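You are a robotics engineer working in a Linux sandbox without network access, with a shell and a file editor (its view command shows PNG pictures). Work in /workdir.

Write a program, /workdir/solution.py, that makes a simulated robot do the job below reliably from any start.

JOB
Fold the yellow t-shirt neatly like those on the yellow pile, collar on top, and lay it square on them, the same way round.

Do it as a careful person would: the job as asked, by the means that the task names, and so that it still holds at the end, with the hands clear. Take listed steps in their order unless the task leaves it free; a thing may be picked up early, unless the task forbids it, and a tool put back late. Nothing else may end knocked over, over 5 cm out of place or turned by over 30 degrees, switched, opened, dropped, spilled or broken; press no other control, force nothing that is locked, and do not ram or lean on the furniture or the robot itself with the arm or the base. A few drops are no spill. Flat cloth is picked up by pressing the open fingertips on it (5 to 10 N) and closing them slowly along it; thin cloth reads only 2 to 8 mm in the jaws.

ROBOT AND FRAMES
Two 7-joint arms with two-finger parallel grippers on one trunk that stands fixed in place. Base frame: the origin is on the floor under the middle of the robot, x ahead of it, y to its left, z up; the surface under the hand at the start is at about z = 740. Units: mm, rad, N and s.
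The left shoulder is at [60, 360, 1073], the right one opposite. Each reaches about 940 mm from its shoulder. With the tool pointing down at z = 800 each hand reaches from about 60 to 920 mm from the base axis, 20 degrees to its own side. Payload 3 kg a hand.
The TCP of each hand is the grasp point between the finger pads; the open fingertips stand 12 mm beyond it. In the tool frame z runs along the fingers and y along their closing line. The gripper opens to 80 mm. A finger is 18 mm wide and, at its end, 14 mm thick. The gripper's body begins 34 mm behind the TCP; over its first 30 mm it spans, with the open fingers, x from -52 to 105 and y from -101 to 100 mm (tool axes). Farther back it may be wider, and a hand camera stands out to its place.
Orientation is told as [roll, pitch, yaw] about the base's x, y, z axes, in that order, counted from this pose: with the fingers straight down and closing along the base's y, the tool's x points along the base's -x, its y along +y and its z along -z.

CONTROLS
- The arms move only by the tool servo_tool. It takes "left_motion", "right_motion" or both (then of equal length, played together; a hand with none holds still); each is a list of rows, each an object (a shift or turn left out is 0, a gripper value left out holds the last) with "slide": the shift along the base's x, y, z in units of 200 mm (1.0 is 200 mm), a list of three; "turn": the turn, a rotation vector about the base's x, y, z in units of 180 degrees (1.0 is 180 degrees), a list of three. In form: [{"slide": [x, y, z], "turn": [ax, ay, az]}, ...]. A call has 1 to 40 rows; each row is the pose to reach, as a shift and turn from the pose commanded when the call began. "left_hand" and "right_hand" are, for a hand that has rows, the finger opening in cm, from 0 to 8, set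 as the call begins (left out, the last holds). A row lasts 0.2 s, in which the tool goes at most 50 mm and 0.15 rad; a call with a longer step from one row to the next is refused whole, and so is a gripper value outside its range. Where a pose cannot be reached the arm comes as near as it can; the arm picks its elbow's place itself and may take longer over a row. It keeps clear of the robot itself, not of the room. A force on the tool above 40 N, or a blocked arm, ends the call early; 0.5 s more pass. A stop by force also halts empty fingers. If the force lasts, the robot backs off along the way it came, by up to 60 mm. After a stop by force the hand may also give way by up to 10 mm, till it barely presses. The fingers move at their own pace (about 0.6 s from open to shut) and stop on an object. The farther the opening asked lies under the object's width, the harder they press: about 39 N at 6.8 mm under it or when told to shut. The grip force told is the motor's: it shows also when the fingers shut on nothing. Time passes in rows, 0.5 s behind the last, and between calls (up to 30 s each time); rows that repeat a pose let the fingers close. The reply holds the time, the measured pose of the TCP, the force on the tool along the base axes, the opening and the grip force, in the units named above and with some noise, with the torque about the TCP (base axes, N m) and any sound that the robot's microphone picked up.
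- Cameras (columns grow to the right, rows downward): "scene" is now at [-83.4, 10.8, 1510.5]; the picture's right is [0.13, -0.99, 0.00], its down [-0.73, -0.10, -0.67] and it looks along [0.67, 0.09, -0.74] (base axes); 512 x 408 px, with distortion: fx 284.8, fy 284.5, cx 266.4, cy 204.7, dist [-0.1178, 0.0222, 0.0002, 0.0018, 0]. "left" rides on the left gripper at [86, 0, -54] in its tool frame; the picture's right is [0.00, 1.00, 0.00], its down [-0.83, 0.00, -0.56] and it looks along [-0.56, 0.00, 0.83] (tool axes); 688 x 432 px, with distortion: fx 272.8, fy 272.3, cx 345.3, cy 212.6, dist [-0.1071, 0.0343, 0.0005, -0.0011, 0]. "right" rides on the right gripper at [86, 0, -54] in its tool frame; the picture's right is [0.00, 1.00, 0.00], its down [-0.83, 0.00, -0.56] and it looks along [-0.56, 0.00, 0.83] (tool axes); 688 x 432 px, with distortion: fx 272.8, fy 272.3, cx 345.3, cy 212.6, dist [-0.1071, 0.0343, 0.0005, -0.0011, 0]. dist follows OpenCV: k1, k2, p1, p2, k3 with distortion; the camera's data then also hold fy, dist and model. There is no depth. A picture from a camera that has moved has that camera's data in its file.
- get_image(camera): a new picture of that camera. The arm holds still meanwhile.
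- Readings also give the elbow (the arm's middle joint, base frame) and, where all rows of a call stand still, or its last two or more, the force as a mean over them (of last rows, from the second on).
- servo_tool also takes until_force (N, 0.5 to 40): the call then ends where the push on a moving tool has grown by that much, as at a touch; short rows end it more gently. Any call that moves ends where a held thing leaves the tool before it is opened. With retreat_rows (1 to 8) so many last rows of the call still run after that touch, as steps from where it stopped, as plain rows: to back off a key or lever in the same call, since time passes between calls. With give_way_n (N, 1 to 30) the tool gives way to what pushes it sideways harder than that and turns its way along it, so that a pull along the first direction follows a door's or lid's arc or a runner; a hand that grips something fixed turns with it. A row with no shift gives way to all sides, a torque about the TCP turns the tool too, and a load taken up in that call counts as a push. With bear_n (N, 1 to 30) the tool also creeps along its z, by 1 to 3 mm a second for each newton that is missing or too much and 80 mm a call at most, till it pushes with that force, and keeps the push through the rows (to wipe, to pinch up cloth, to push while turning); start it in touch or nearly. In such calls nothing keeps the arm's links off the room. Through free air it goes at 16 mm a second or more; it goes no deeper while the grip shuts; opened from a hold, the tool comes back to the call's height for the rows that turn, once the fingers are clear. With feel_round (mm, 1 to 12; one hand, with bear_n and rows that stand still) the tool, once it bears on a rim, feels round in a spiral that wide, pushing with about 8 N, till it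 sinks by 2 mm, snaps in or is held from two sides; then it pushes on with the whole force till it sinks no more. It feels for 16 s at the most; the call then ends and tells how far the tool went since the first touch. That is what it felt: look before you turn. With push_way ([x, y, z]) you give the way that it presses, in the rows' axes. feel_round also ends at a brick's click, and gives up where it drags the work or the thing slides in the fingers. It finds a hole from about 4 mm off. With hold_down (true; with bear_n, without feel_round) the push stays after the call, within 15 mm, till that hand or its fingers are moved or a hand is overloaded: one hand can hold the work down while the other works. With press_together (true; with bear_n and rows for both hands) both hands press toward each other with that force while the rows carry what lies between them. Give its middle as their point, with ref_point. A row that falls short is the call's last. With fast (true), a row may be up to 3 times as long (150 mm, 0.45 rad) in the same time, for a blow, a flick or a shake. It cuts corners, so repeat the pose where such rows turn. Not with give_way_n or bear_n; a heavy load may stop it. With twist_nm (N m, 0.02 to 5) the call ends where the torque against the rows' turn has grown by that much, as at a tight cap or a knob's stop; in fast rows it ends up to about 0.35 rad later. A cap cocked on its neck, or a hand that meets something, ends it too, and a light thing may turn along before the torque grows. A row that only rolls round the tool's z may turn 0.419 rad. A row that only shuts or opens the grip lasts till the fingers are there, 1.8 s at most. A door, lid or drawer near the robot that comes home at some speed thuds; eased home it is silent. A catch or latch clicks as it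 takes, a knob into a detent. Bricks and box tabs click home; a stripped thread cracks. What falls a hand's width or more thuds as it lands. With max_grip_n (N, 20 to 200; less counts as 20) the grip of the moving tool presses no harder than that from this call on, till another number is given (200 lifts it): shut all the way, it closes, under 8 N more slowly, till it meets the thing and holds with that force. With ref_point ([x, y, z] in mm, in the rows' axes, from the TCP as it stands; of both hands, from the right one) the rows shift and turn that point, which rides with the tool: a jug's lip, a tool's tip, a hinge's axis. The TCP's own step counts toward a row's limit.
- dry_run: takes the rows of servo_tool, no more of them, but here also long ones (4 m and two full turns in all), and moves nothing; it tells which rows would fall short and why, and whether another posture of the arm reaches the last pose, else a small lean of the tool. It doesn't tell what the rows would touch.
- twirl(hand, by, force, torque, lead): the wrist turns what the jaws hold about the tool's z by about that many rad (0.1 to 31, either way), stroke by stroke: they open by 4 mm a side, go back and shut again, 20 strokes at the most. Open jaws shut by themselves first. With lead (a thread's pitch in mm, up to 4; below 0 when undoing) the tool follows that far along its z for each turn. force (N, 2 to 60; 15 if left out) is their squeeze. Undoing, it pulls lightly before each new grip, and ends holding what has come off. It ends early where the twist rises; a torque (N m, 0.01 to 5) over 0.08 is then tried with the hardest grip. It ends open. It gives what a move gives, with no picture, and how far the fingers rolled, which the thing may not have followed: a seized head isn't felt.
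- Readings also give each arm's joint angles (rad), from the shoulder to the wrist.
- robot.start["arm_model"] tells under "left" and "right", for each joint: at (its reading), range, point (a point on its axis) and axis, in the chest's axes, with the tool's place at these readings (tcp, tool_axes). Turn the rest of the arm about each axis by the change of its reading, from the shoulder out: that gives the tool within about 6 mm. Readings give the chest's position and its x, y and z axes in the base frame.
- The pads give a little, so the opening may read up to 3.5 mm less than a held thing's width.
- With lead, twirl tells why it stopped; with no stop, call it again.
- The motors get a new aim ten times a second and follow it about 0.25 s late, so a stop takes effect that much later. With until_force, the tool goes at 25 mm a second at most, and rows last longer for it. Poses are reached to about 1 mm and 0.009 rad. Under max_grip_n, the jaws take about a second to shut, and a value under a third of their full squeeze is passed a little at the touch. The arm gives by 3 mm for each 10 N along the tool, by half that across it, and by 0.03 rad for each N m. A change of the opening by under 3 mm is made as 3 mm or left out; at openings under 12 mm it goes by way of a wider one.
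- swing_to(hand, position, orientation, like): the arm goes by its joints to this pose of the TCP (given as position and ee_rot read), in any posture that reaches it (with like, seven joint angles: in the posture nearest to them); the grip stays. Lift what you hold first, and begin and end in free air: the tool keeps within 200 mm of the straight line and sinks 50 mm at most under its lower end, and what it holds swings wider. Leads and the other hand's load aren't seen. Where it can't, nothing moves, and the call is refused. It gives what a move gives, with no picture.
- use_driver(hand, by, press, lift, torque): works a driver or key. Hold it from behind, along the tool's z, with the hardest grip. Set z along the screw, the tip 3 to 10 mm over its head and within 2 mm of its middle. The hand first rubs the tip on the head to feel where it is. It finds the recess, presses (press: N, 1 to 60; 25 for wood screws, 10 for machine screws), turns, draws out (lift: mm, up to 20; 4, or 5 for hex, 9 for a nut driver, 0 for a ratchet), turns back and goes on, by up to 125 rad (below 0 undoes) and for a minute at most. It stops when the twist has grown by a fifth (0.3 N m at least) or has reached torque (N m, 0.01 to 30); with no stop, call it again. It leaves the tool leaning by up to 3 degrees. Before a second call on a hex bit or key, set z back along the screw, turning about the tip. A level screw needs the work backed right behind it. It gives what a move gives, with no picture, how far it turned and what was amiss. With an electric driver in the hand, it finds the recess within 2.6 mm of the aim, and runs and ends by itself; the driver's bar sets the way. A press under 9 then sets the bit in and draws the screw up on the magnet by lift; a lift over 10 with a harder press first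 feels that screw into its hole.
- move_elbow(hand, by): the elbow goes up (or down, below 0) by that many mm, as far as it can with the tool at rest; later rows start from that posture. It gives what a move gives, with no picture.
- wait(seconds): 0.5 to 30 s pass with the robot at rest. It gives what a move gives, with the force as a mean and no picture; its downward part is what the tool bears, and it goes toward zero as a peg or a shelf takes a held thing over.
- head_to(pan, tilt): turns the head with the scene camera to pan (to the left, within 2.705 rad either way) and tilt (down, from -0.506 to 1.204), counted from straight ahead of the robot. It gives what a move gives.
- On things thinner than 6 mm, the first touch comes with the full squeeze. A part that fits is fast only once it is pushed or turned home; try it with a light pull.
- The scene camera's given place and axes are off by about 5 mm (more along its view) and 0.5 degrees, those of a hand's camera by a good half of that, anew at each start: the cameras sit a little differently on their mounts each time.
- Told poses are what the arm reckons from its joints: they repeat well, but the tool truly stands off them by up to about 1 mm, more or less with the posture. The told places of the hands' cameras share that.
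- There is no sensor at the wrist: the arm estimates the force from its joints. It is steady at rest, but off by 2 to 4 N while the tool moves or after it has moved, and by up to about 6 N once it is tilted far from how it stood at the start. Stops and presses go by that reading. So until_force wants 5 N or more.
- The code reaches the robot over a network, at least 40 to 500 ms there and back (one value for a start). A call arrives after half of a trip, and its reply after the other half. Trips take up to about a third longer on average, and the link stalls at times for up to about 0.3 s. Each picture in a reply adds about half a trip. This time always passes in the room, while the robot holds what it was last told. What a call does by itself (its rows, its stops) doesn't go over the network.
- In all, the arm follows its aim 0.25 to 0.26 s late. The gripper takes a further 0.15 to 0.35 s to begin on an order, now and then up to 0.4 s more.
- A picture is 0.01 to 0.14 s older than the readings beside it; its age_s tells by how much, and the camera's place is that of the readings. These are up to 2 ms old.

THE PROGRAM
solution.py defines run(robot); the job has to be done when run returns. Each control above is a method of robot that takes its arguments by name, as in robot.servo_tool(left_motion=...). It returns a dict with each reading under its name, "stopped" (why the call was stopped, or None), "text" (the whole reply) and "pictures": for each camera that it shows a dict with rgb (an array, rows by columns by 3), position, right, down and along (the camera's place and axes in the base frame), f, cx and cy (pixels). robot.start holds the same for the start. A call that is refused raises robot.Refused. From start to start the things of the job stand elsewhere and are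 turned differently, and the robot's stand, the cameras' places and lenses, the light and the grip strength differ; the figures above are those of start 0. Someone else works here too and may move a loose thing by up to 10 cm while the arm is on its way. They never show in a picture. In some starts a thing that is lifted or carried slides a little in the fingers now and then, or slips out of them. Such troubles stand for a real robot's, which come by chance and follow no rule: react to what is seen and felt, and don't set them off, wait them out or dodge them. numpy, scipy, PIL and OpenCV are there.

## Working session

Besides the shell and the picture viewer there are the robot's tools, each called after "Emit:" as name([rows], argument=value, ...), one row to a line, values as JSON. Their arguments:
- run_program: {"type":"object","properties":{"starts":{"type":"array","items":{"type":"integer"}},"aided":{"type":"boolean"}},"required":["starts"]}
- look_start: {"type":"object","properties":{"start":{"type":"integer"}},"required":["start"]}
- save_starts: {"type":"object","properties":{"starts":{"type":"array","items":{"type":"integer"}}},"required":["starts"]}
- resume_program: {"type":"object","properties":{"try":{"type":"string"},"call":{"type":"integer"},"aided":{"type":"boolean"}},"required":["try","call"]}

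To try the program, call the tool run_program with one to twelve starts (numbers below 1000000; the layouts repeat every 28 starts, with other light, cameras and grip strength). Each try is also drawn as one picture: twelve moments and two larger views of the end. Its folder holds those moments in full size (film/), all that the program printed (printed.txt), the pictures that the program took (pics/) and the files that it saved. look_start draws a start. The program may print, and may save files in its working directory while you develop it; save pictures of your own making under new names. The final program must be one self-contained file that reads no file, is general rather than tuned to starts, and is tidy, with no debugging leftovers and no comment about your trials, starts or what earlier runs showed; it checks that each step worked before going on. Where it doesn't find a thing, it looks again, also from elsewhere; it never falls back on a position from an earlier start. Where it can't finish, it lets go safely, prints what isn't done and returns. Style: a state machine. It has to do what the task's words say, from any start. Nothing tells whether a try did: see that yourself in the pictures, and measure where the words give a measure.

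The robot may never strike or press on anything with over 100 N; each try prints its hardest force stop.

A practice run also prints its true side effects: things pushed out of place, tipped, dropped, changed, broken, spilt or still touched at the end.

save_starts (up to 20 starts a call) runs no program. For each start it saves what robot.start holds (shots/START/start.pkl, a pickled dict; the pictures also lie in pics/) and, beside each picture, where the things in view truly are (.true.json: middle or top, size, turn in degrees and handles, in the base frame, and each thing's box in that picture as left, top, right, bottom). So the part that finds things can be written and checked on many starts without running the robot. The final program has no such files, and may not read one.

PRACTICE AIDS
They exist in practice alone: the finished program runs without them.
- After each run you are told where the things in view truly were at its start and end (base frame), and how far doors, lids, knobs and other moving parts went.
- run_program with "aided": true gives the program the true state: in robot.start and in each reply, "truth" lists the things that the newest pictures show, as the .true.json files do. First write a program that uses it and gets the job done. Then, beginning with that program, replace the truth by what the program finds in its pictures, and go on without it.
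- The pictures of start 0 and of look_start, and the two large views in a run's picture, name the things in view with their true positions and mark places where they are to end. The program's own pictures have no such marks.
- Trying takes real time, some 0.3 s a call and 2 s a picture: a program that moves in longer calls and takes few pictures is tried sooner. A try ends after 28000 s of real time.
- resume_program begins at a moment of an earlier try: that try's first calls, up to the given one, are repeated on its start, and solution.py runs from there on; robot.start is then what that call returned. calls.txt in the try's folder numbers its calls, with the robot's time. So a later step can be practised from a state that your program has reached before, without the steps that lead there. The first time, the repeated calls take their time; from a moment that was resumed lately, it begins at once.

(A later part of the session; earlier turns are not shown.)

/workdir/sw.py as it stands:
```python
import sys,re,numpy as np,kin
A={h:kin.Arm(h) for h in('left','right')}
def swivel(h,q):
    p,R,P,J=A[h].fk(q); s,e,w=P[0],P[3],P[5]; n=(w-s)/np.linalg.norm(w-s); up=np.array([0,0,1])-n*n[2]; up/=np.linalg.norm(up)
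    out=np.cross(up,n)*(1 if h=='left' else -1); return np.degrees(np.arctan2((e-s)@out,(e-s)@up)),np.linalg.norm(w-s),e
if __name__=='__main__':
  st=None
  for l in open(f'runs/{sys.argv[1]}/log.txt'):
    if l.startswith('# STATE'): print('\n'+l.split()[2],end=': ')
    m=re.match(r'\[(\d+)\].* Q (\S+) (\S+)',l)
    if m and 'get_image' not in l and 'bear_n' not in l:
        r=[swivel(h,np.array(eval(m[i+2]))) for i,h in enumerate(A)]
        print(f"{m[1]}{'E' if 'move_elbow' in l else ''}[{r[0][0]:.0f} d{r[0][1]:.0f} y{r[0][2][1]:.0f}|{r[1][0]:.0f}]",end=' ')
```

Emit:
run_program(starts=[16,0,19,6,13,26], aided=true)

```text
start 16: the program ran to its end; ended at 158 s after 62 calls; force stops 1, the hardest at 40 N; side effects: none; picture: runs/010_start16/film.png
truly, at the start (base frame, mm): yellow t-shirt middle [704.0, 103.0, 778.0], its own corners (two of the hem, then the upper outer ends) [[685.0, 71.0, 746.0], [685.0, 130.0, 746.0], [661.0, 186.0, 746.0], [752.0, 67.0, 746.0]], the middle of its top edge [707.0, 147.0, 792.0], 18% lying open; felt basket middle [696.0, 112.0, 770.0], turned -81.0 degrees
truly, at the end (base frame, mm): yellow t-shirt middle [702.0, 355.0, 774.0], its own corners (two of the hem, then the upper outer ends) [[678.0, 328.0, 746.0], [688.0, 386.0, 746.0], [673.0, 445.0, 746.0], [743.0, 313.0, 746.0]], the middle of its top edge [714.0, 404.0, 786.0], 19% lying open; felt basket middle [695.0, 366.0, 770.0], turned -90.0 degrees

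start 0: the program ran to its end; ended at 144 s after 63 calls; force stops 4, the hardest at 40 N; side effects: none; picture: runs/010_start0/film.png
truly, at the start (base frame, mm): yellow t-shirt middle [713.0, 156.0, 778.0], its own corners (two of the hem, then the upper outer ends) [[699.0, 122.0, 746.0], [691.0, 181.0, 746.0], [659.0, 232.0, 746.0], [766.0, 128.0, 746.0]], the middle of its top edge [710.0, 201.0, 792.0], 19% lying open; felt basket middle [704.0, 164.0, 770.0], turned -72.0 degrees
truly, at the end (base frame, mm): yellow t-shirt middle [709.0, 386.0, 774.0], its own corners (two of the hem, then the upper outer ends) [[685.0, 357.0, 746.0], [694.0, 416.0, 746.0], [677.0, 475.0, 746.0], [750.0, 343.0, 746.0]], the middle of its top edge [720.0, 434.0, 787.0], 19% lying open; felt basket middle [703.0, 397.0, 770.0], turned -90.0 degrees

start 19: the program ran to its end; ended at 140 s after 54 calls; force stops 6, the hardest at 40 N; side effects: none; picture: runs/010_start19/film.png
truly, at the start (base frame, mm): yellow t-shirt middle [700.0, 103.0, 778.0], its own corners (two of the hem, then the upper outer ends) [[680.0, 72.0, 746.0], [683.0, 132.0, 746.0], [661.0, 188.0, 746.0], [747.0, 66.0, 746.0]], the middle of its top edge [705.0, 147.0, 792.0], 18% lying open; felt basket middle [693.0, 113.0, 770.0], turned -83.0 degrees
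truly, at the end (base frame, mm): yellow t-shirt middle [701.0, 354.0, 774.0], its own corners (two of the hem, then the upper outer ends) [[676.0, 326.0, 746.0], [686.0, 384.0, 746.0], [671.0, 442.0, 746.0], [742.0, 310.0, 746.0]], the middle of its top edge [713.0, 402.0, 787.0], 19% lying open; felt basket middle [694.0, 367.0, 770.0], turned -90.0 degrees

start 6: the program ran to its end; ended at 168 s after 68 calls; force stops 1, the hardest at 40 N; side effects: none; picture: runs/010_start6/film.png
truly, at the start (base frame, mm): yellow t-shirt middle [657.0, 184.0, 778.0], its own corners (two of the hem, then the upper outer ends) [[630.0, 159.0, 746.0], [647.0, 216.0, 746.0], [639.0, 275.0, 746.0], [693.0, 136.0, 746.0]], the middle of its top edge [672.0, 226.0, 792.0], 18% lying open; felt basket middle [652.0, 195.0, 770.0], turned -97.0 degrees
truly, at the end (base frame, mm): yellow t-shirt middle [657.0, 386.0, 774.0], its own corners (two of the hem, then the upper outer ends) [[632.0, 358.0, 746.0], [643.0, 415.0, 746.0], [627.0, 473.0, 746.0], [698.0, 342.0, 746.0]], the middle of its top edge [670.0, 435.0, 786.0], 19% lying open; felt basket middle [651.0, 400.0, 770.0], turned -90.0 degrees

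start 13: the program ran to its end; ended at 126 s after 52 calls; force stops 0; side effects: none; picture: runs/010_start13/film.png
truly, at the start (base frame, mm): yellow t-shirt middle [499.0, 96.0, 778.0], its own corners (two of the hem, then the upper outer ends) [[464.0, 83.0, 746.0], [502.0, 129.0, 746.0], [517.0, 187.0, 746.0], [514.0, 38.0, 746.0]], the middle of its top edge [529.0, 129.0, 792.0], 18% lying open; felt basket middle [498.0, 108.0, 770.0], turned -119.0 degrees
truly, at the end (base frame, mm): yellow t-shirt middle [506.0, 351.0, 774.0], its own corners (two of the hem, then the upper outer ends) [[482.0, 322.0, 746.0], [492.0, 380.0, 746.0], [477.0, 438.0, 746.0], [548.0, 307.0, 746.0]], the middle of its top edge [519.0, 399.0, 786.0], 19% lying open

start 26: the program ran to its end; ended at 154 s after 59 calls; force stops 6, the hardest at 40 N; side effects: none; picture: runs/010_start26/film.png
truly, at the start (base frame, mm): yellow t-shirt middle [687.0, 131.0, 778.0], its own corners (two of the hem, then the upper outer ends) [[678.0, 95.0, 746.0], [662.0, 152.0, 746.0], [623.0, 199.0, 746.0], [743.0, 110.0, 746.0]], the middle of its top edge [678.0, 174.0, 792.0], 19% lying open; felt basket middle [677.0, 138.0, 770.0], turned -65.0 degrees
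truly, at the end (base frame, mm): yellow t-shirt middle [684.0, 387.0, 774.0], its own corners (two of the hem, then the upper outer ends) [[660.0, 358.0, 746.0], [670.0, 417.0, 746.0], [655.0, 475.0, 746.0], [726.0, 344.0, 746.0]], the middle of its top edge [696.0, 435.0, 785.0], 19% lying open; felt basket middle [676.0, 398.0, 770.0], turned -90.0 degrees
```

```bash
cd /workdir; grep -h -E 'RES|refused' runs/010_*/log.txt; grep -h swing_to runs/010_start13/log.txt | cut -c1-420 | head -3;  python3 sw.py 010_start13 | head -c 1500
```

```text
# RES 414.0 10 0 55 8 [680.  44.] worst 3 a move was stopped: stopped in row 19 (right hand): the forc
# RES 414.0 10 45 60 8 [680.  44.] worst 3 a move was stopped: stopped in row 19 (right hand): the forc
# RES 414.0 10 45 60 35 [680.  44.] worst 3 a move was stopped: stopped in row 19 (right hand): the forc
# RES 414.0 0 45 60 8 [659.  55.] worst 29 ok
# RES 414.0 5 45 70 8 [680.  28.] worst 1 ok
# RES 414.0 5 0 70 8 [680.  28.] worst 57 a move was stopped: stopped in row 12 (left hand): the arm w
# swing refused
# RES 414.0 15 0 55 8 [695.  30.] worst 5 a move was stopped: stopped in row 19 (right hand): the forc
# RES 414.0 0 60 70 30 [659.  55.] worst 88 a hand fell short of its goal
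# RES 266.0 10 0 55 8 [580. 120.] worst 1 ok
# RES 266.0 10 45 60 8 [580. 120.] worst 2 ok
# RES 266.0 10 45 60 35 [580. 120.] worst 2 ok
# RES 266.0 0 45 60 8 [580. 120.] worst 2 ok
# RES 266.0 5 45 70 8 [580. 120.] worst 389 a move was stopped: stopped in row 1 (left hand): the arm wa
# RES 266.0 5 0 70 8 [580. 120.] worst 313 a hand fell short of its goal
# RES 266.0 15 0 55 8 [598. 120.] worst 101 a move was stopped: stopped in row 10 (left hand): the arm w
# RES 266.0 0 60 70 30 [580. 120.] worst 98 a move was stopped: stopped in row 2 (left hand): the arm wa
# RES 464.0 10 0 55 8 [716. -40.] worst 4 a move was stopped: stopped in row 19 (right hand): the forc
# RES 464.0 10 45 60 8 [716. -40.] worst 2 ok
# RES 464.0 10 45 60 35 [716. -40.] worst 1 ok
# RES 464.0 0 45 60 8 [680.  15.] worst 2 ok
# RES 464.0 5 45 70 8 [687.  13.] worst 2 ok
# RES 464.0 5 0 70 8 [687.  13.] worst 25 a move was stopped: stopped in row 14 (left hand): the arm w
# swing refused
# RES 464.0 15 0 55 8 [ 745. -111.] worst 5 ok
# RES 464.0 0 60 70 30 [680.  15.] worst 54 a hand fell short of its goal
# RES 362.0 10 0 55 8 [665.  72.] worst 4 a move was stopped: stopped in row 19 (right hand): the forc
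# RES 362.0 10 45 60 8 [665.  72.] worst 4 a move was stopped: stopped in row 19 (right hand): the forc
# RES 362.0 10 45 60 35 [665.  72.] worst 4 a move was stopped: stopped in row 19 (right hand): the forc
# RES 362.0 0 45 60 8 [607. 120.] worst 233 a hand fell short of its goal
# RES 362.0 5 45 70 8 [636. 106.] worst 4 a move was stopped: stopped in row 19 (right hand): the forc
# RES 362.0 5 0 70 8 [636. 106.] worst 5 a move was stopped: stopped in row 19 (right hand): the forc
# RES 362.0 15 0 55 8 [680.  61.] worst 4 a move was stopped: stopped in row 19 (right hand): the forc
# RES 362.0 0 60 70 30 [607. 120.] worst 2 ok
# RES 412.0 10 0 55 8 [680.  44.] worst 4 a move was stopped: stopped in row 19 (right hand): the forc
# RES 412.0 10 45 60 8 [680.  44.] worst 4 a move was stopped: stopped in row 19 (right hand): the forc
# RES 412.0 10 45 60 35 [680.  44.] worst 6 a move was stopped: stopped in row 19 (right hand): the forc
# RES 412.0 0 45 60 8 [657.  58.] worst 3 ok
# swing refused
# RES 412.0 5 45 70 8 [680.  28.] worst 2 ok
# RES 412.0 5 0 70 8 [680.  28.] worst 3 a move was stopped: stopped in row 19 (right hand): the forc
# RES 412.0 15 0 55 8 [693.  35.] worst 7 a move was stopped: stopped in row 19 (right hand): the forc
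# RES 412.0 0 60 70 30 [657.  58.] worst 3 a move was stopped: stopped in row 19 (right hand): the forc
# RES 316.0 10 0 55 8 [619. 120.] worst 1 ok
# RES 316.0 10 45 60 8 [619. 120.] worst 1 ok
# RES 316.0 10 45 60 35 [619. 120.] worst 2 ok
# RES 316.0 0 45 60 8 [580. 120.] worst 2 ok
# RES 316.0 5 45 70 8 [590. 120.] worst 9 ok
# RES 316.0 5 0 70 8 [590. 120.] worst 2 ok
# RES 316.0 15 0 55 8 [648. 119.] worst 6 a move was stopped: stopped in row 19 (right hand): the forc
# RES 316.0 0 60 70 30 [580. 120.] worst 1 ok
[1] t=2.7 real=4 swing_to hand=left position=[562.5, 356.0, 1075.1] orientation=[0.002, 0.002, 0.0] like=[-1.2363847445652247, -0.34994665524674007, 1.1061371870346886, 2.215, -0.005, 1.063, 0.012] L(563,356,1076) g80.0 F(2,-0,2) R(406,-59,1091) g80.0 F(-2,1,0) E (101,301,1392) (45,-355,1399) Q -0.98,-0.23,0.94,2.21,0.21,1.08,-0.15 0.56,-0.28,0.15,2.33,0.05,1.10,0.68
[38] t=93.7 real=200 swing_to hand=left position=[438.5, 120.6, 877.2] orientation=[-0.136, -0.248, -0.056] like=[-1.1381273218052481, -0.358718580741761, 1.6844046799070584, 2.744, -0.161, 0.066, 0.611] L(438,121,877) g79.8 F(1,1,-0) R(721,120,877) g80.0 F(0,2,-1) E (127,282,1383) (275,-132,1166) Q -1.63,-0.09,2.29,2.73,0.44,0.08,0.16 0.95,1.06,-0.52,1.10,0.57,0.86,-2.75
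[44] t=106.8 real=213 swing_to hand=left position=[553.5, 81.5, 1209.0] orientation=[0.211, -0.27, -1.162] like=[-0.5966082800016164, -0.3737289823877421, 0.8631400253320329, 2.004, -0.565, 1.075, -0.237] L(554,82,1209) g79.8 F(2,-1,2) R(666,-161,1210) g80.0 F(1,2,2) E (67,327,1398) (151,-275,1375) Q 0.08,-0.21,0.40,2.03,0.10,0.95,-0.69 1.42,0.22,-1.22,1.67,0.25,1.16,-1.85
1[-12 d466 y302|-3] 2[-32 d515 y234|7] 4[-30 d487 y230|3] 7[-29 d479 y227|10] 9[-27 d452 y116|10] 10[-27 d455 y116|10] 11[-29 d398 y162|10] 12[-25 d374 y209|10] 13[-37 d427 y190|10] 15[-16 d485 y263|-2] 16[-29 d518 y237|-2] 17[-41 d535 y171|-0] 18E[-29 d530 y195|-0] 19[-42 d383 y85|-9] 20E[-25 d392 y128|-9] 21[-10 d318 y253|-9] 22[-12 d482 y283|-3] 23[-24 d515 y254|-3] 24[-20 d535 y207|0] 25[-32 d389 y107|-14] 26[-19 d331 y214|-14] 27[-18 d485 y255|-5] 28[-30 d518 y230|-5] 29[-29 d535 y192|11] 30[-37 d386 y94|-22] 31E[-26 d392 y125|-22] 32[-11 d321 y246|-23] 33[-13 d482 y277|-10] 34[-25 d515 y252|-9] 35[2 d551 y223|-17] 36[-6 d340 y238|-26] 37[1 d309 y316|-26] 38[-4 d312 y281|-26] 39[14 d482 y388|-14] 40E[10 d482 y375|-14] 41[18 d515 y416|-14] 42E[12 d513 y395|-14] 43[30 d520 y451|-14] 44[-6 d513 y327|-14] 45[-2 d482 y324|-14] 46[-6 d510 y328|-14] 47[-6 d510 y211|-12] 48[0 d374 y233|-23] 49[-1 d374 y231|-23] 50[33 d430 y456|-20] 51[32 d430 y455|-20] 52[30 d430 y446|-20] 
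```

```bash
cd /workdir && ls && wc -l shirt.py && cat dev.py && cat solution.py
```

```text
__pycache__
brief.py
dev.py
dview.py
fit2.py
fit_dev.py
hybrid.py
kin.py
lay.py
lib0.py
mock.py
pics
runs
seq.py
sh.py
shirt.py
shots
solution.py
start0
sv.py
sw.py
t1.py
v
vis.py
995 shirt.py
import json,time,pickle,traceback
import numpy as np
class Logged:
    """Dev proxy: logs each call and the truth to log.txt."""
    def __init__(s,robot):
        s._r=robot; s.start=robot.start; s.Refused=robot.Refused; s._f=open('log.txt','w'); s._n=0; s._t=time.time(); s.last=robot.start; s._p=0
    def say(s,*a): print(*a,file=s._f,flush=True)
    def __getattr__(s,name):
        def call(**kw):
            r=getattr(s._r,name)(**kw); s._n+=1
            if 'left_position' in r: s.last=r
            L=s.last; f=lambda v:'('+','.join('%.0f'%x for x in v)+')'
            ex=' '.join(f'{k}={v}' for k,v in kw.items() if not k.endswith('motion'))
            s.say(f"[{s._n}] t={L['time']:.1f} real={time.time()-s._t:.0f} {name if name!='servo_tool' else ''} {ex} "+' '.join(f"{h[0].upper()}{f(L[h+'_position'])} g{L[h+'_finger_gap']} F{f(L[h+'_wrist_force'])}" for h in('left','right'))+' E '+' '.join(f(L[h+'_elbow']) for h in('left','right'))+' Q '+' '.join(','.join('%.2f'%x for x in L[h+'_joint angles']) for h in('left','right'))+(f" STOP {r['stopped']}" if r.get('stopped') else '')+(' SHORT '+r['text'][:300].replace('\n',' ') if 'short' in r.get('text','') else ''))
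            if name=='get_image':
                s.say('  PIC',s._p,kw['camera'],json.dumps(r.get('truth',[]))); s._p+=1
            return r
        return call
def which_start(robot):
    for s in range(28):
        d=pickle.load(open(f'/workdir/shots/{s}/start.pkl','rb'))
        if np.allclose(d['left_position'],robot.start['left_position'],atol=1): return s
    return -1
def launch(robot,module,variant=lambda st:{}):
    st=which_start(robot); robot=Logged(robot)
    v=variant(st); module.P.update(v); robot.say('# VARIANT',st,v)
    module.note=lambda *a:robot.say('#',*a)
    try: module.run(robot)
    except Exception: robot.say('# CRASH',traceback.format_exc()); print('CRASH')
import sys,itertools,traceback
sys.path.insert(0,'/workdir')
import shirt as S,dev,numpy as np
ORDER=[16,0,19,6,13,26]
def run(robot):
    st=dev.which_start(robot); robot=dev.Logged(robot); S.note=lambda *a:robot.say('#',*a)
    j=S.Job(robot); j.survey(); j.make_room(); A=j.arms
    j.shot=lambda c:None; j.tighten=lambda most:282; j.let_go=lambda *a:A.move({h:[(A.position(h)+[0,0,110],None)] for h in S.HANDS})
    real=A.call; worst=[0]
    def call(tool,**k):
        p={h:A.position(h) for h in S.HANDS}; r=real(tool,**k)
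        for h in S.HANDS:
            if h+'_motion' in k: worst[0]=max(worst[0],np.linalg.norm(p[h]+200*np.array(k[h+'_motion'][-1]['slide'])-A.position(h)))
        return r
    A.call=call
    for slant,dy,dl,fl in [(10,0,55,8),(10,45,60,8),(10,45,60,35),(0,45,60,8),(5,45,70,8),(5,0,70,8),(15,0,55,8),(0,60,70,30)]:
        S.P.update(slant=slant,duck_yaw=dy,duck_lean=dl,far_lean=fl); worst[0]=0; end=j.trail_end(143,400); A.holding=set()
        try:
            A.move({'left':[S.reaching('left',(560,90,1100),-75-slant,15)],'right':[S.reaching('right',(660,-170,1100),115,15)]})
            A.holding=set(S.HANDS); A.has_cloth=lambda h:True
            j.lay_out(end,180-slant,{'left':-slant,'right':180-slant},390,340); res='ok'
        except S.Setback as e: res=str(e)[:60]
        robot.say('# RES',j.near,slant,dy,dl,fl,end.round(),'worst %.0f'%worst[0],res)
```

```bash
cd /workdir && sed -n 1,520p shirt.py
```

```text
"""Fold the yellow t-shirt from the basket and lay it on the yellow pile."""
from collections import namedtuple

import cv2
import numpy as np
from scipy import ndimage
from scipy.optimize import least_squares
from scipy.spatial.transform import Rotation

HANDS = ("left", "right")
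OTHER = {"left": "right", "right": "left"}
SIDE = {"left": 1, "right": -1}
DOWN = np.diag([-1.0, 1.0, -1.0])
WRIST = 154
BODY = np.array([[x, y, -34] for x in (-45, 35) for y in (-100, -50, 0, 50, 100)]
                + [[105, y, -34] for y in (-25, 25)]) @ DOWN

TABLE = 740.0
RIM = TABLE + 60
PILE_TOP = TABLE + 40

# Half of the flat shirt: u across it, v from the hem to the collar.
HALF = np.array([[0, 0], [155, 0], [152, 245], [192, 228], [240, 318], [138, 378], [52, 410], [0, 400]], float)
OUTLINE = np.vstack([HALF, HALF[::-1] * [-1, 1]])
HEM, CUFF, PRINT = HALF[1], HALF[4], np.array([0.0, 245.0])
LENGTH = HALF[:, 1].max()

CELL = 2.0
ORIGIN = np.array([100.0, -1000.0])
GRID = ORIGIN + CELL * np.stack(np.meshgrid(np.arange(520), np.arange(800), indexing="ij"), -1)

P = dict(plan="B", U=165, tow=10, opening=38, fold_cuff=86, fold_hem=70, bend=10, fold_along="v", slant=10, duck_yaw=0, duck_lean=55, far_lean=8,
         half_open=50, half_across=0, half_short=30, carry_open=56, carry_depth=14, carry_roll=0, stop=None, limit=380)


def note(*words):
    pass


class Setback(Exception):
    """A step did not work."""


# ---------------------------------------------------------------- geometry

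def unit(v):
    v = np.asarray(v, float)
    return v / np.linalg.norm(v)


def perp(v):
    return np.array([-v[1], v[0]])


def heading(v):
    return np.degrees(np.arctan2(v[1], v[0]))


def toward(degrees):
    return np.array([np.cos(np.radians(degrees)), np.sin(np.radians(degrees))])


def wrap(degrees, period=360):
    return (degrees + period / 2) % period - period / 2


def at(xy, z):
    return np.array([xy[0], xy[1], z], float)


def attitude(yaw, pitch=0.0):
    return Rotation.from_euler("xyz", [0, pitch, yaw], degrees=True)


def shoulder(hand):
    return np.array([60.0, 360.0 * SIDE[hand], 1073.0])


def azimuth(hand, point):
    return heading(np.asarray(point[:2]) - shoulder(hand)[:2])


def extension(hand, point, turn):
    """Distance from the shoulder to the wrist that this pose of the tool needs."""
    along = turn.apply(DOWN[:, 2])
    arm = np.asarray(point) - 207 * along - shoulder(hand)
    return np.linalg.norm(arm - 88 * unit(arm - along * (arm @ along)))


def easy_yaw(hand, point):
    """The yaw in the middle of the wrist's range."""
    return azimuth(hand, point) - 45 * SIDE[hand]


def usable(hand, point, yaw):
    """The same direction, counted from the middle of the wrist's range."""
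    return easy_yaw(hand, point) + wrap(yaw - easy_yaw(hand, point))


def reaching(hand, point, yaw, least=0):
    """Pose with about this yaw, leaning away from the shoulder as far as the reach asks for."""
    yaw = easy_yaw(hand, point) + np.clip(yaw - easy_yaw(hand, point), -WRIST, WRIST)
    axis = at(-perp(toward(azimuth(hand, point))), 0)
    turns = Rotation.from_rotvec(axis * np.radians(np.arange(0, 72, 2))[:, None]) * attitude(yaw)
    clear = point[2] + (turns.as_matrix()[:, 2] @ BODY.T).min(1) > TABLE + 9
    clear[0] = True
    costs = [10 * max(extension(hand, point, turns[i]) - 695, 0) + abs(2 * i - least) for i in np.flatnonzero(clear)]
    return np.asarray(point, float), turns[np.flatnonzero(clear)[np.argmin(costs)]]


# ---------------------------------------------------------------- pictures

def project(picture, points):
    rel = np.asarray(points, float) - picture["position"]
    depth = rel @ np.asarray(picture["along"])
    x = rel @ np.asarray(picture["right"]) / np.maximum(depth, 1e-3)
    y = rel @ np.asarray(picture["down"]) / np.maximum(depth, 1e-3)
    k1, k2, p1, p2, k3 = picture["dist"]
    r2 = x * x + y * y
    gain = 1 + r2 * (k1 + r2 * (k2 + r2 * k3))
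    u = picture["f"] * (x * gain + 2 * p1 * x * y + p2 * (r2 + 2 * x * x)) + picture["cx"]
    v = picture["fy"] * (y * gain + p1 * (r2 + 2 * y * y) + 2 * p2 * x * y) + picture["cy"]
    hidden = (depth < 1) | (r2 > 4)
    return np.where(hidden, -1e3, u).astype(np.float32), np.where(hidden, -1e3, v).astype(np.float32)


def white_balance(rgb):
    image = cv2.GaussianBlur(rgb, (0, 0), 1).astype(np.float32)
    light = image.max(2)
    grey = (image.min(2) > 0.8 * light) & (light > np.percentile(light, 60)) & (light < 245)
    if grey.sum() < 200:
        return np.ones(3, np.float32)
    return 1 / np.median(image[grey] / image[grey][:, 1:2], 0)


def colours(image):
    """Masks of the shirts' yellow, the red and green of their print, and the table's blue."""
    hue, sat, light = cv2.split(cv2.cvtColor(image, cv2.COLOR_RGB2HSV))
    lit = light > 0.05
    yellow = (hue > 35) & (hue < 64) & (sat > 0.45) & lit
    red = (np.abs(wrap(hue)) < 12) & (sat > 0.5) & lit
    green = (hue >= 64) & (hue < 160) & (sat > 0.35) & lit
    blue = (hue > 185) & (hue < 255) & (sat > 0.12)
    return yellow, red, green, blue


def disc(radius):
    size = 2 * int(round(radius / CELL)) + 1
    return cv2.getStructuringElement(cv2.MORPH_ELLIPSE, (size, size))


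def morph(mask, operation, radius):
    return cv2.morphologyEx(mask.astype(np.uint8), operation, disc(radius)) > 0


def area(mask):
    return mask.sum() * CELL ** 2


def blobs(mask, least):
    labels, count = ndimage.label(mask)
    sizes = np.bincount(labels.ravel())[1:] * CELL ** 2
    return [labels == i + 1 for i in np.argsort(-sizes) if sizes[i] >= least]


def filled(polygon):
    cells = np.round((np.asarray(polygon) - ORIGIN) / CELL * 8).astype(np.int32)[:, ::-1]
    return cv2.fillPoly(np.zeros(GRID.shape[:2], np.uint8), [cells], 1, shift=3) > 0


def convex(mask):
    return filled(cv2.convexHull(GRID[mask].astype(np.float32))[:, 0])


def distance_map(mask):
    """Signed distance to the mask's border, below zero inside."""
    def depth(m):
        return cv2.distanceTransform(m.astype(np.uint8), cv2.DIST_L2, 5)
    return CELL * np.where(mask, 0.5 - depth(mask), depth(~mask) - 0.5)


def value_at(field, points):
    cells = (np.asarray(points)[..., :2] - ORIGIN) / CELL
    return ndimage.map_coordinates(field, np.moveaxis(cells, -1, 0), order=1, mode="nearest")


class Shot:
    """One picture with its colours set right."""

    def __init__(self, picture, gain, on_hand):
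        self.picture = picture
        self.image = cv2.GaussianBlur(picture["rgb"].astype(np.float32), (0, 0), 0.8) * gain / 255
        self.clear_rows = picture["cy"] + 0.36 * picture["fy"] if on_hand else self.image.shape[0]

    def shows_cloth(self, points):
        yellow, red, green, _ = colours(self.image)
        u, v = project(self.picture, points)
        return ndimage.map_coordinates((yellow | red | green).astype(np.uint8), [v, u], order=0) > 0

    def plan(self, z):
        return Plan(self, z)


class Plan:
    """A picture redrawn from above, for things at one height."""

    def __init__(self, shot, z):
        u, v = project(shot.picture, np.dstack([GRID, np.full(GRID.shape[:2], z)]))
        self.seen = (u > 1) & (v > 1) & (u < shot.image.shape[1] - 2) & (v < shot.clear_rows - 2)
        self.image = cv2.remap(shot.image, u, v, cv2.INTER_LINEAR)
        yellow, red, green, blue = (m & self.seen for m in colours(self.image))
        near_yellow = morph(morph(yellow, cv2.MORPH_OPEN, 3), cv2.MORPH_DILATE, 30)
        self.red = morph(red & near_yellow, cv2.MORPH_OPEN, 4)
        cloth = morph(yellow | self.red | (green & near_yellow), cv2.MORPH_CLOSE, 2)
        self.cloth = morph(ndimage.binary_fill_holes(cloth), cv2.MORPH_OPEN, 3)
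        self.table = morph(blue & ~self.cloth, cv2.MORPH_OPEN, 4)


class Frame:
    """Axes on the table: u across a garment, v from its hem or fold toward its collar."""

    def __init__(self, origin, angle):
        self.origin, self.angle = np.asarray(origin, float), angle
        self.v = toward(angle)
        self.u = -perp(self.v)

    def world(self, local):
        return self.origin + np.asarray(local, float) @ np.array([self.u, self.v])

    def local(self, world):
        return (np.asarray(world)[..., :2] - self.origin) @ np.array([self.u, self.v]).T


class Block(Frame):
    """The rectangle of a folded garment; its origin is the middle of the end away from the collar."""

    def __init__(self, mask, angle):
        points = GRID[mask]
        super().__init__(points.mean(0), angle)
        for _ in range(4):
            u, v = self.local(points).T
            levels = np.linspace(*np.percentile(v, [15, 85]), 15)
            sides = np.array([[u[row].min(), u[row].max()] for row in np.abs(v - levels[:, None]) < 3])
            slope, middle = np.polyfit(levels, sides.mean(1), 1)
            super().__init__(self.world([middle, 0]), self.angle - np.degrees(np.arctan(slope)))
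        u, v = self.local(points).T
        self.width = np.median(sides[:, 1] - sides[:, 0]) + CELL
        levels = np.linspace(-0.42, 0.42, 15) * self.width
        ends = np.array([[v[row].min(), v[row].max()] for row in np.abs(u - levels[:, None]) < 3 if row.any()])
        first, last = np.median(ends[:, 0]), np.percentile(ends[:, 1], 80)
        self.length = last - first + CELL
        self.origin = self.world([0, first - CELL / 2])
        self.middle = self.world([0, self.length / 2])
        u, v = self.local(points).T
        beyond = np.maximum(np.abs(u) - self.width / 2, np.abs(v - self.length / 2) - self.length / 2)
        self.sticks_out = np.sort(beyond)[-10]
        self.fill = area(mask) / (self.width * self.length)
        self.mask = mask

    def __repr__(self):
        return "Block(%.0f,%.0f a%.1f %.0fx%.0f out%.0f fill%.2f)" % (
            *self.middle, self.angle, self.width, self.length, self.sticks_out, self.fill)


def border(polygon, spacing=10):
    parts = [np.linspace(a, b, int(np.linalg.norm(b - a) / spacing) + 1, endpoint=False)
             for a, b in zip(polygon[:-1], polygon[1:])]
    return np.vstack(parts)


def search_outline(mask, red, expected):
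    """Score and frame of the shirt's outline where it suits the mask best; the shoulder line counts most."""
    cell, size, middle = 4 * CELL, 44, 220
    steps = cell * np.arange(-size, size + 1)
    u, v = np.meshgrid(steps, steps + middle, indexing="ij")
    outline = OUTLINE.astype(np.float32)
    depth = np.reshape([cv2.pointPolygonTest(outline, p, True) for p in zip(u.ravel(), v.ravel())], u.shape)
    top, sleeve = v > CUFF[1], (depth > 0) & (np.abs(u) > HEM[0])
    edge = depth / 18 * np.exp(-0.5 * (depth / 18) ** 2) * np.where(top, 3, 1)
    face = np.clip(depth / 20, -1, 1) * np.where(top, 1, 0.4) * np.where(sleeve, 0.5, 1)
    pattern = (edge + face).astype(np.float32)
    coarse = np.pad(cv2.resize(mask.astype(np.float32), None, fx=0.25, fy=0.25, interpolation=cv2.INTER_AREA), size)
    centres = GRID[::4, ::4] + 1.5 * CELL
    found = []
    for angle in range(-180, 180, 5):
        turned = cv2.warpAffine(pattern, cv2.getRotationMatrix2D((size, size), angle - 90, 1), pattern.shape)
        score = cv2.matchTemplate(coarse, turned, cv2.TM_CCORR)
        if area(red) > 300:
            off = centres + (PRINT[1] - middle) * toward(angle) - GRID[red].mean(0)
            score += 200 * (np.exp(-(off ** 2).sum(-1) / 2500) - 1)
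        score += 120 * any(abs(wrap(angle - likely)) < 35 for likely in expected)
        best = np.unravel_index(score.argmax(), score.shape)
        found.append((score[best], Frame(centres[best] - middle * toward(angle), angle)))
    return max(found, key=lambda fit: fit[0])


class Spread(Frame):
    """The shirt's outline fitted closely to a mask; `folded` is a side that is already folded in."""

    def __init__(self, mask, guess, folded=0):
        field = distance_map(mask)
        rim = border(OUTLINE)
        rim = rim[rim[:, 0] * folded < 55]
        weight = np.where(np.abs(rim[:, 0]) > HEM[0] + 2, 0.3, 1.0)

        def misfit(shift):
            return weight * value_at(field, Frame(guess.origin + shift[:2], guess.angle + shift[2]).world(rim))

        shift = least_squares(lambda s: misfit(s - 100), [100, 100, 100], loss="cauchy", f_scale=6,
                              diff_step=5e-3, max_nfev=30).x - 100
        super().__init__(guess.origin + shift[:2], guess.angle + shift[2])
        self.mask = mask
        self.points = self.local(GRID[mask])
        self.inner = self.local(GRID[field < -11])
        u = self.local(GRID)[..., 0]
        model, counts = filled(self.world(OUTLINE)), (u * folded < 55) & ((np.abs(u) < HEM[0]) | mask)
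        self.overlap = (model & mask & counts).sum() / ((model | mask) & counts).sum()
        error = value_at(field, self.world(rim))
        self.top_gap = error[(rim[:, 1] > 370)].max()

    def corner(self, direction, points=None):
        points = self.inner if points is None else points
        reach = points @ unit(direction)
        return points[reach > reach.max() - 2].mean(0)

    def hem(self, side):
        return self.corner([side, -1])

    def shoulder(self, side, width):
        return self.corner([0.6 * side, 0.8], self.inner[np.abs(self.inner[:, 0]) < width])

    def __repr__(self):
        return "Spread(%.0f,%.0f a%.1f ov%.2f top%.0f hem %s %s cuff %s %s area %.0f)" % (
            *self.origin, self.angle, self.overlap, self.top_gap, self.hem(-1).round(), self.hem(1).round(),
            self.corner([-.85, .5]).round(), self.corner([.85, .5]).round(), area(self.mask) / 1000)


# ---------------------------------------------------------------- the arms

def split_yaw(hand, point, turn):
    """The turn about the vertical in degrees, and the lean that remains."""
    z, w = turn.as_quat()[2:]
    yaw = usable(hand, point, np.degrees(2 * np.arctan2(z, w)))
    return yaw, (turn * attitude(yaw).inv()).as_rotvec()


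class Arms:
    """Moves in the base frame, and what the hands hold."""

    def __init__(self, robot):
        self.robot, self.now = robot, robot.start
        self.holding = set()

    def position(self, hand):
        return np.array(self.now[hand + "_position"], float)

    def turn(self, hand):
        return Rotation.from_euler("xyz", self.now[hand + "_ee_rot"])

    def yaw(self, hand):
        return split_yaw(hand, self.position(hand), self.turn(hand))[0]

    def has_cloth(self, hand):
        return 0.8 < self.now[hand + "_finger_gap"] < 30

    def call(self, tool, **arguments):
        reply = getattr(self.robot, tool)(**arguments)
        if "left_position" in reply:
            self.now = reply
        return reply

    def swivel(self, hand):
        """Line from the shoulder to the wrist, the elbow's angle outward about it, and the height that it lost."""
        along = self.turn(hand).apply(DOWN[:, 2])
        arm = self.position(hand) - 207 * along - shoulder(hand)
        arm = unit(arm - 88 * unit(arm - along * (arm @ along)))
        elbow = np.array(self.now[hand + "_elbow"]) - shoulder(hand)
        elbow -= arm * (elbow @ arm)
        up = unit([0, 0, 1] - arm * arm[2])
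        angle = np.degrees(np.arctan2(SIDE[hand] * elbow @ np.cross(up, arm), elbow @ up))
        return arm, angle, np.linalg.norm(elbow) * up[2] - elbow[2]

    def mind_elbow(self, hand):
        """Keep the elbow high, and the left one turned away from the wall beside it."""
        arm, angle, lost = self.swivel(hand)
        free = self.position(hand)[2] > TABLE + 115 and len(self.holding) < 2
        if hand == "left" and free and angle > -4:
            joints = np.array(self.now["left_joint angles"])
            upper = Rotation.from_euler("ZYZ", joints[:3] * [-1, 1, -1])
            swung = (Rotation.from_rotvec(arm * np.radians(angle + 20)) * upper).as_euler("ZYZ") * [-1, 1, -1]
            twin = wrap(swung * [1, -1, 1] + [np.pi, 0, np.pi], 2 * np.pi)
            joints[:3] = min(swung, twin, key=lambda option: np.abs(option).sum())
            try:
                self.call("swing_to", hand=hand, position=self.now["left_position"],
                          orientation=self.now["left_ee_rot"], like=joints.tolist())
                return
            except self.robot.Refused:
                note("swing refused")
        if not -40 < angle < (10 if hand == "left" else 30) and lost > 3:
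            self.call("move_elbow", hand=hand, by=float(lost if angle > 0 else lost / 2))

    def move(self, ways, step=48.0, grip=None, pause=0, rest=0, **options):
        """Take each hand along its list of poses; `pause` and `rest` are still rows before and after."""
        def numbers(hand, point, turn):
            yaw, lean = split_yaw(hand, point, turn)
            return np.r_[point, lean, np.radians(yaw)]

        def pose(state):
            return state[:3], Rotation.from_rotvec(state[3:6]) * attitude(np.degrees(state[6]))

        for hand in ways:
            if ways[hand]:
                self.mind_elbow(hand)
        last = {h: numbers(h, self.position(h), self.turn(h)) for h in ways}
        states = {h: [last[h]] * pause for h in ways}
        for poses in zip(*ways.values()):
            goals = {h: numbers(h, point, pose(last[h])[1] if turn is None else turn)
                     for h, (point, turn) in zip(ways, poses)}
            changes = np.array([goals[h] - last[h] for h in ways])
            count = max(np.linalg.norm(changes[:, :3], axis=1).max() / step,
                        np.linalg.norm(changes[:, 3:], axis=1).max() / 0.135)
            for h in ways:
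                states[h] += list(np.linspace(last[h], goals[h], int(count) + 2)[1:])
            last = goals
        for h in ways:
            states[h] += [last[h]] * rest
        for h, opening in (grip or {}).items():
            options[h + "_hand"] = opening / 10
            if opening > 0:
                self.holding.discard(h)
        for first in range(0, max(map(len, states.values())), 40):
            for h in ways:
                point, back = self.position(h), self.turn(h).inv()
                options[h + "_motion"] = [
                    {"slide": ((p - point) / 200).tolist(), "turn": ((q * back).as_rotvec() / np.pi).tolist()}
                    for p, q in map(pose, states[h][first:first + 40])]
            stopped = self.call("servo_tool", **options)["stopped"]
            lost = {h for h in self.holding if not self.has_cloth(h)}
            if lost:
                self.holding -= lost
                raise Setback("the cloth slipped out of the %s hand" % " and ".join(sorted(lost)))
            if stopped and "until_force" in options:
                return True
            if stopped:
                raise Setback("a move was stopped: %s" % stopped)
            if "bear_n" not in options:
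                ends = {h: states[h][first:first + 40][-1][:3] for h in ways}
                if any(np.linalg.norm(self.position(h) - ends[h]) > 40 for h in ways):
                    raise Setback("a hand fell short of its goal")
        return False

    def stay(self, hands, rows=1, **options):
        self.move({h: [] for h in hands}, rest=rows, **options)

    def close(self, hands, **options):
        """Shut these hands; tell whether each has cloth."""
        self.stay(hands, grip={h: 0 for h in hands}, **options)
        self.holding |= {h for h in hands if self.has_cloth(h)}
        return self.holding >= set(hands)


# ---------------------------------------------------------------- the job

Pinch = namedtuple("Pinch", "cost point yaw pitch end_yaw")


def sideways(hand, pitch=-75):
    return attitude(-75 * SIDE[hand], pitch)


def parked(hand):
    return (520, 260 if hand == "left" else -450, 1130), attitude(-20 * SIDE[hand])


def crowding(points):
    """The hand nearer to the robot, and how far it lies on its own side of the other arm."""
    near = min(HANDS, key=lambda h: points[h][0])
    far = OTHER[near]
    base = shoulder(far)[:2]
    return near, SIDE[near] * (points[near] - base) @ perp(unit(points[far] - base))


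class Job:
    def __init__(self, robot):
        self.arms = Arms(robot)
        self.gain = {name: white_balance(p["rgb"]) for name, p in robot.start["pictures"].items()}
        self.basket_home = None
        self.holds = []

    # ---- seeing

    def shot(self, camera):
        picture = self.arms.call("get_image", camera=camera)["pictures"][camera]
        return Shot(picture, self.gain[camera], camera != "scene")

    def viewpoint(self, hand, target, height, yaw=0):
        point = at(np.asarray(target) + toward(yaw) * (95 - 0.34 * height), TABLE + height - 68)
        turn = attitude(yaw, 10)
        while extension(hand, point, turn) > 700:
            point[:2] -= 5 * toward(azimuth(hand, point))
        return point, turn

    def look(self, hand, target, height=470, yaw=0):
        """Picture of a place on the table; an idle other hand goes out of the way."""
        ways, other = {hand: [self.viewpoint(hand, target, height, yaw)]}, OTHER[hand]
        if other not in self.arms.holding:
            ways[other] = [parked(other)]
        self.arms.move(ways, grip={h: 80 for h in ways}, rest=1)
        return self.shot(hand)

    def shirt_in(self, plan):
        found = blobs(plan.cloth & self.top & ~morph(self.pile.mask, cv2.MORPH_DILATE, 16), 6000)
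        if not found:
            raise Setback("the shirt is not where it was put")
        return found[0]

    def measure_pile(self, shot, around):
        low, high = shot.plan(TABLE + 6), shot.plan(PILE_TOP - 2)
        found = blobs(low.cloth & high.cloth, 20000)
        mask = min(found, key=lambda m: np.linalg.norm(GRID[m].mean(0) - around))
```

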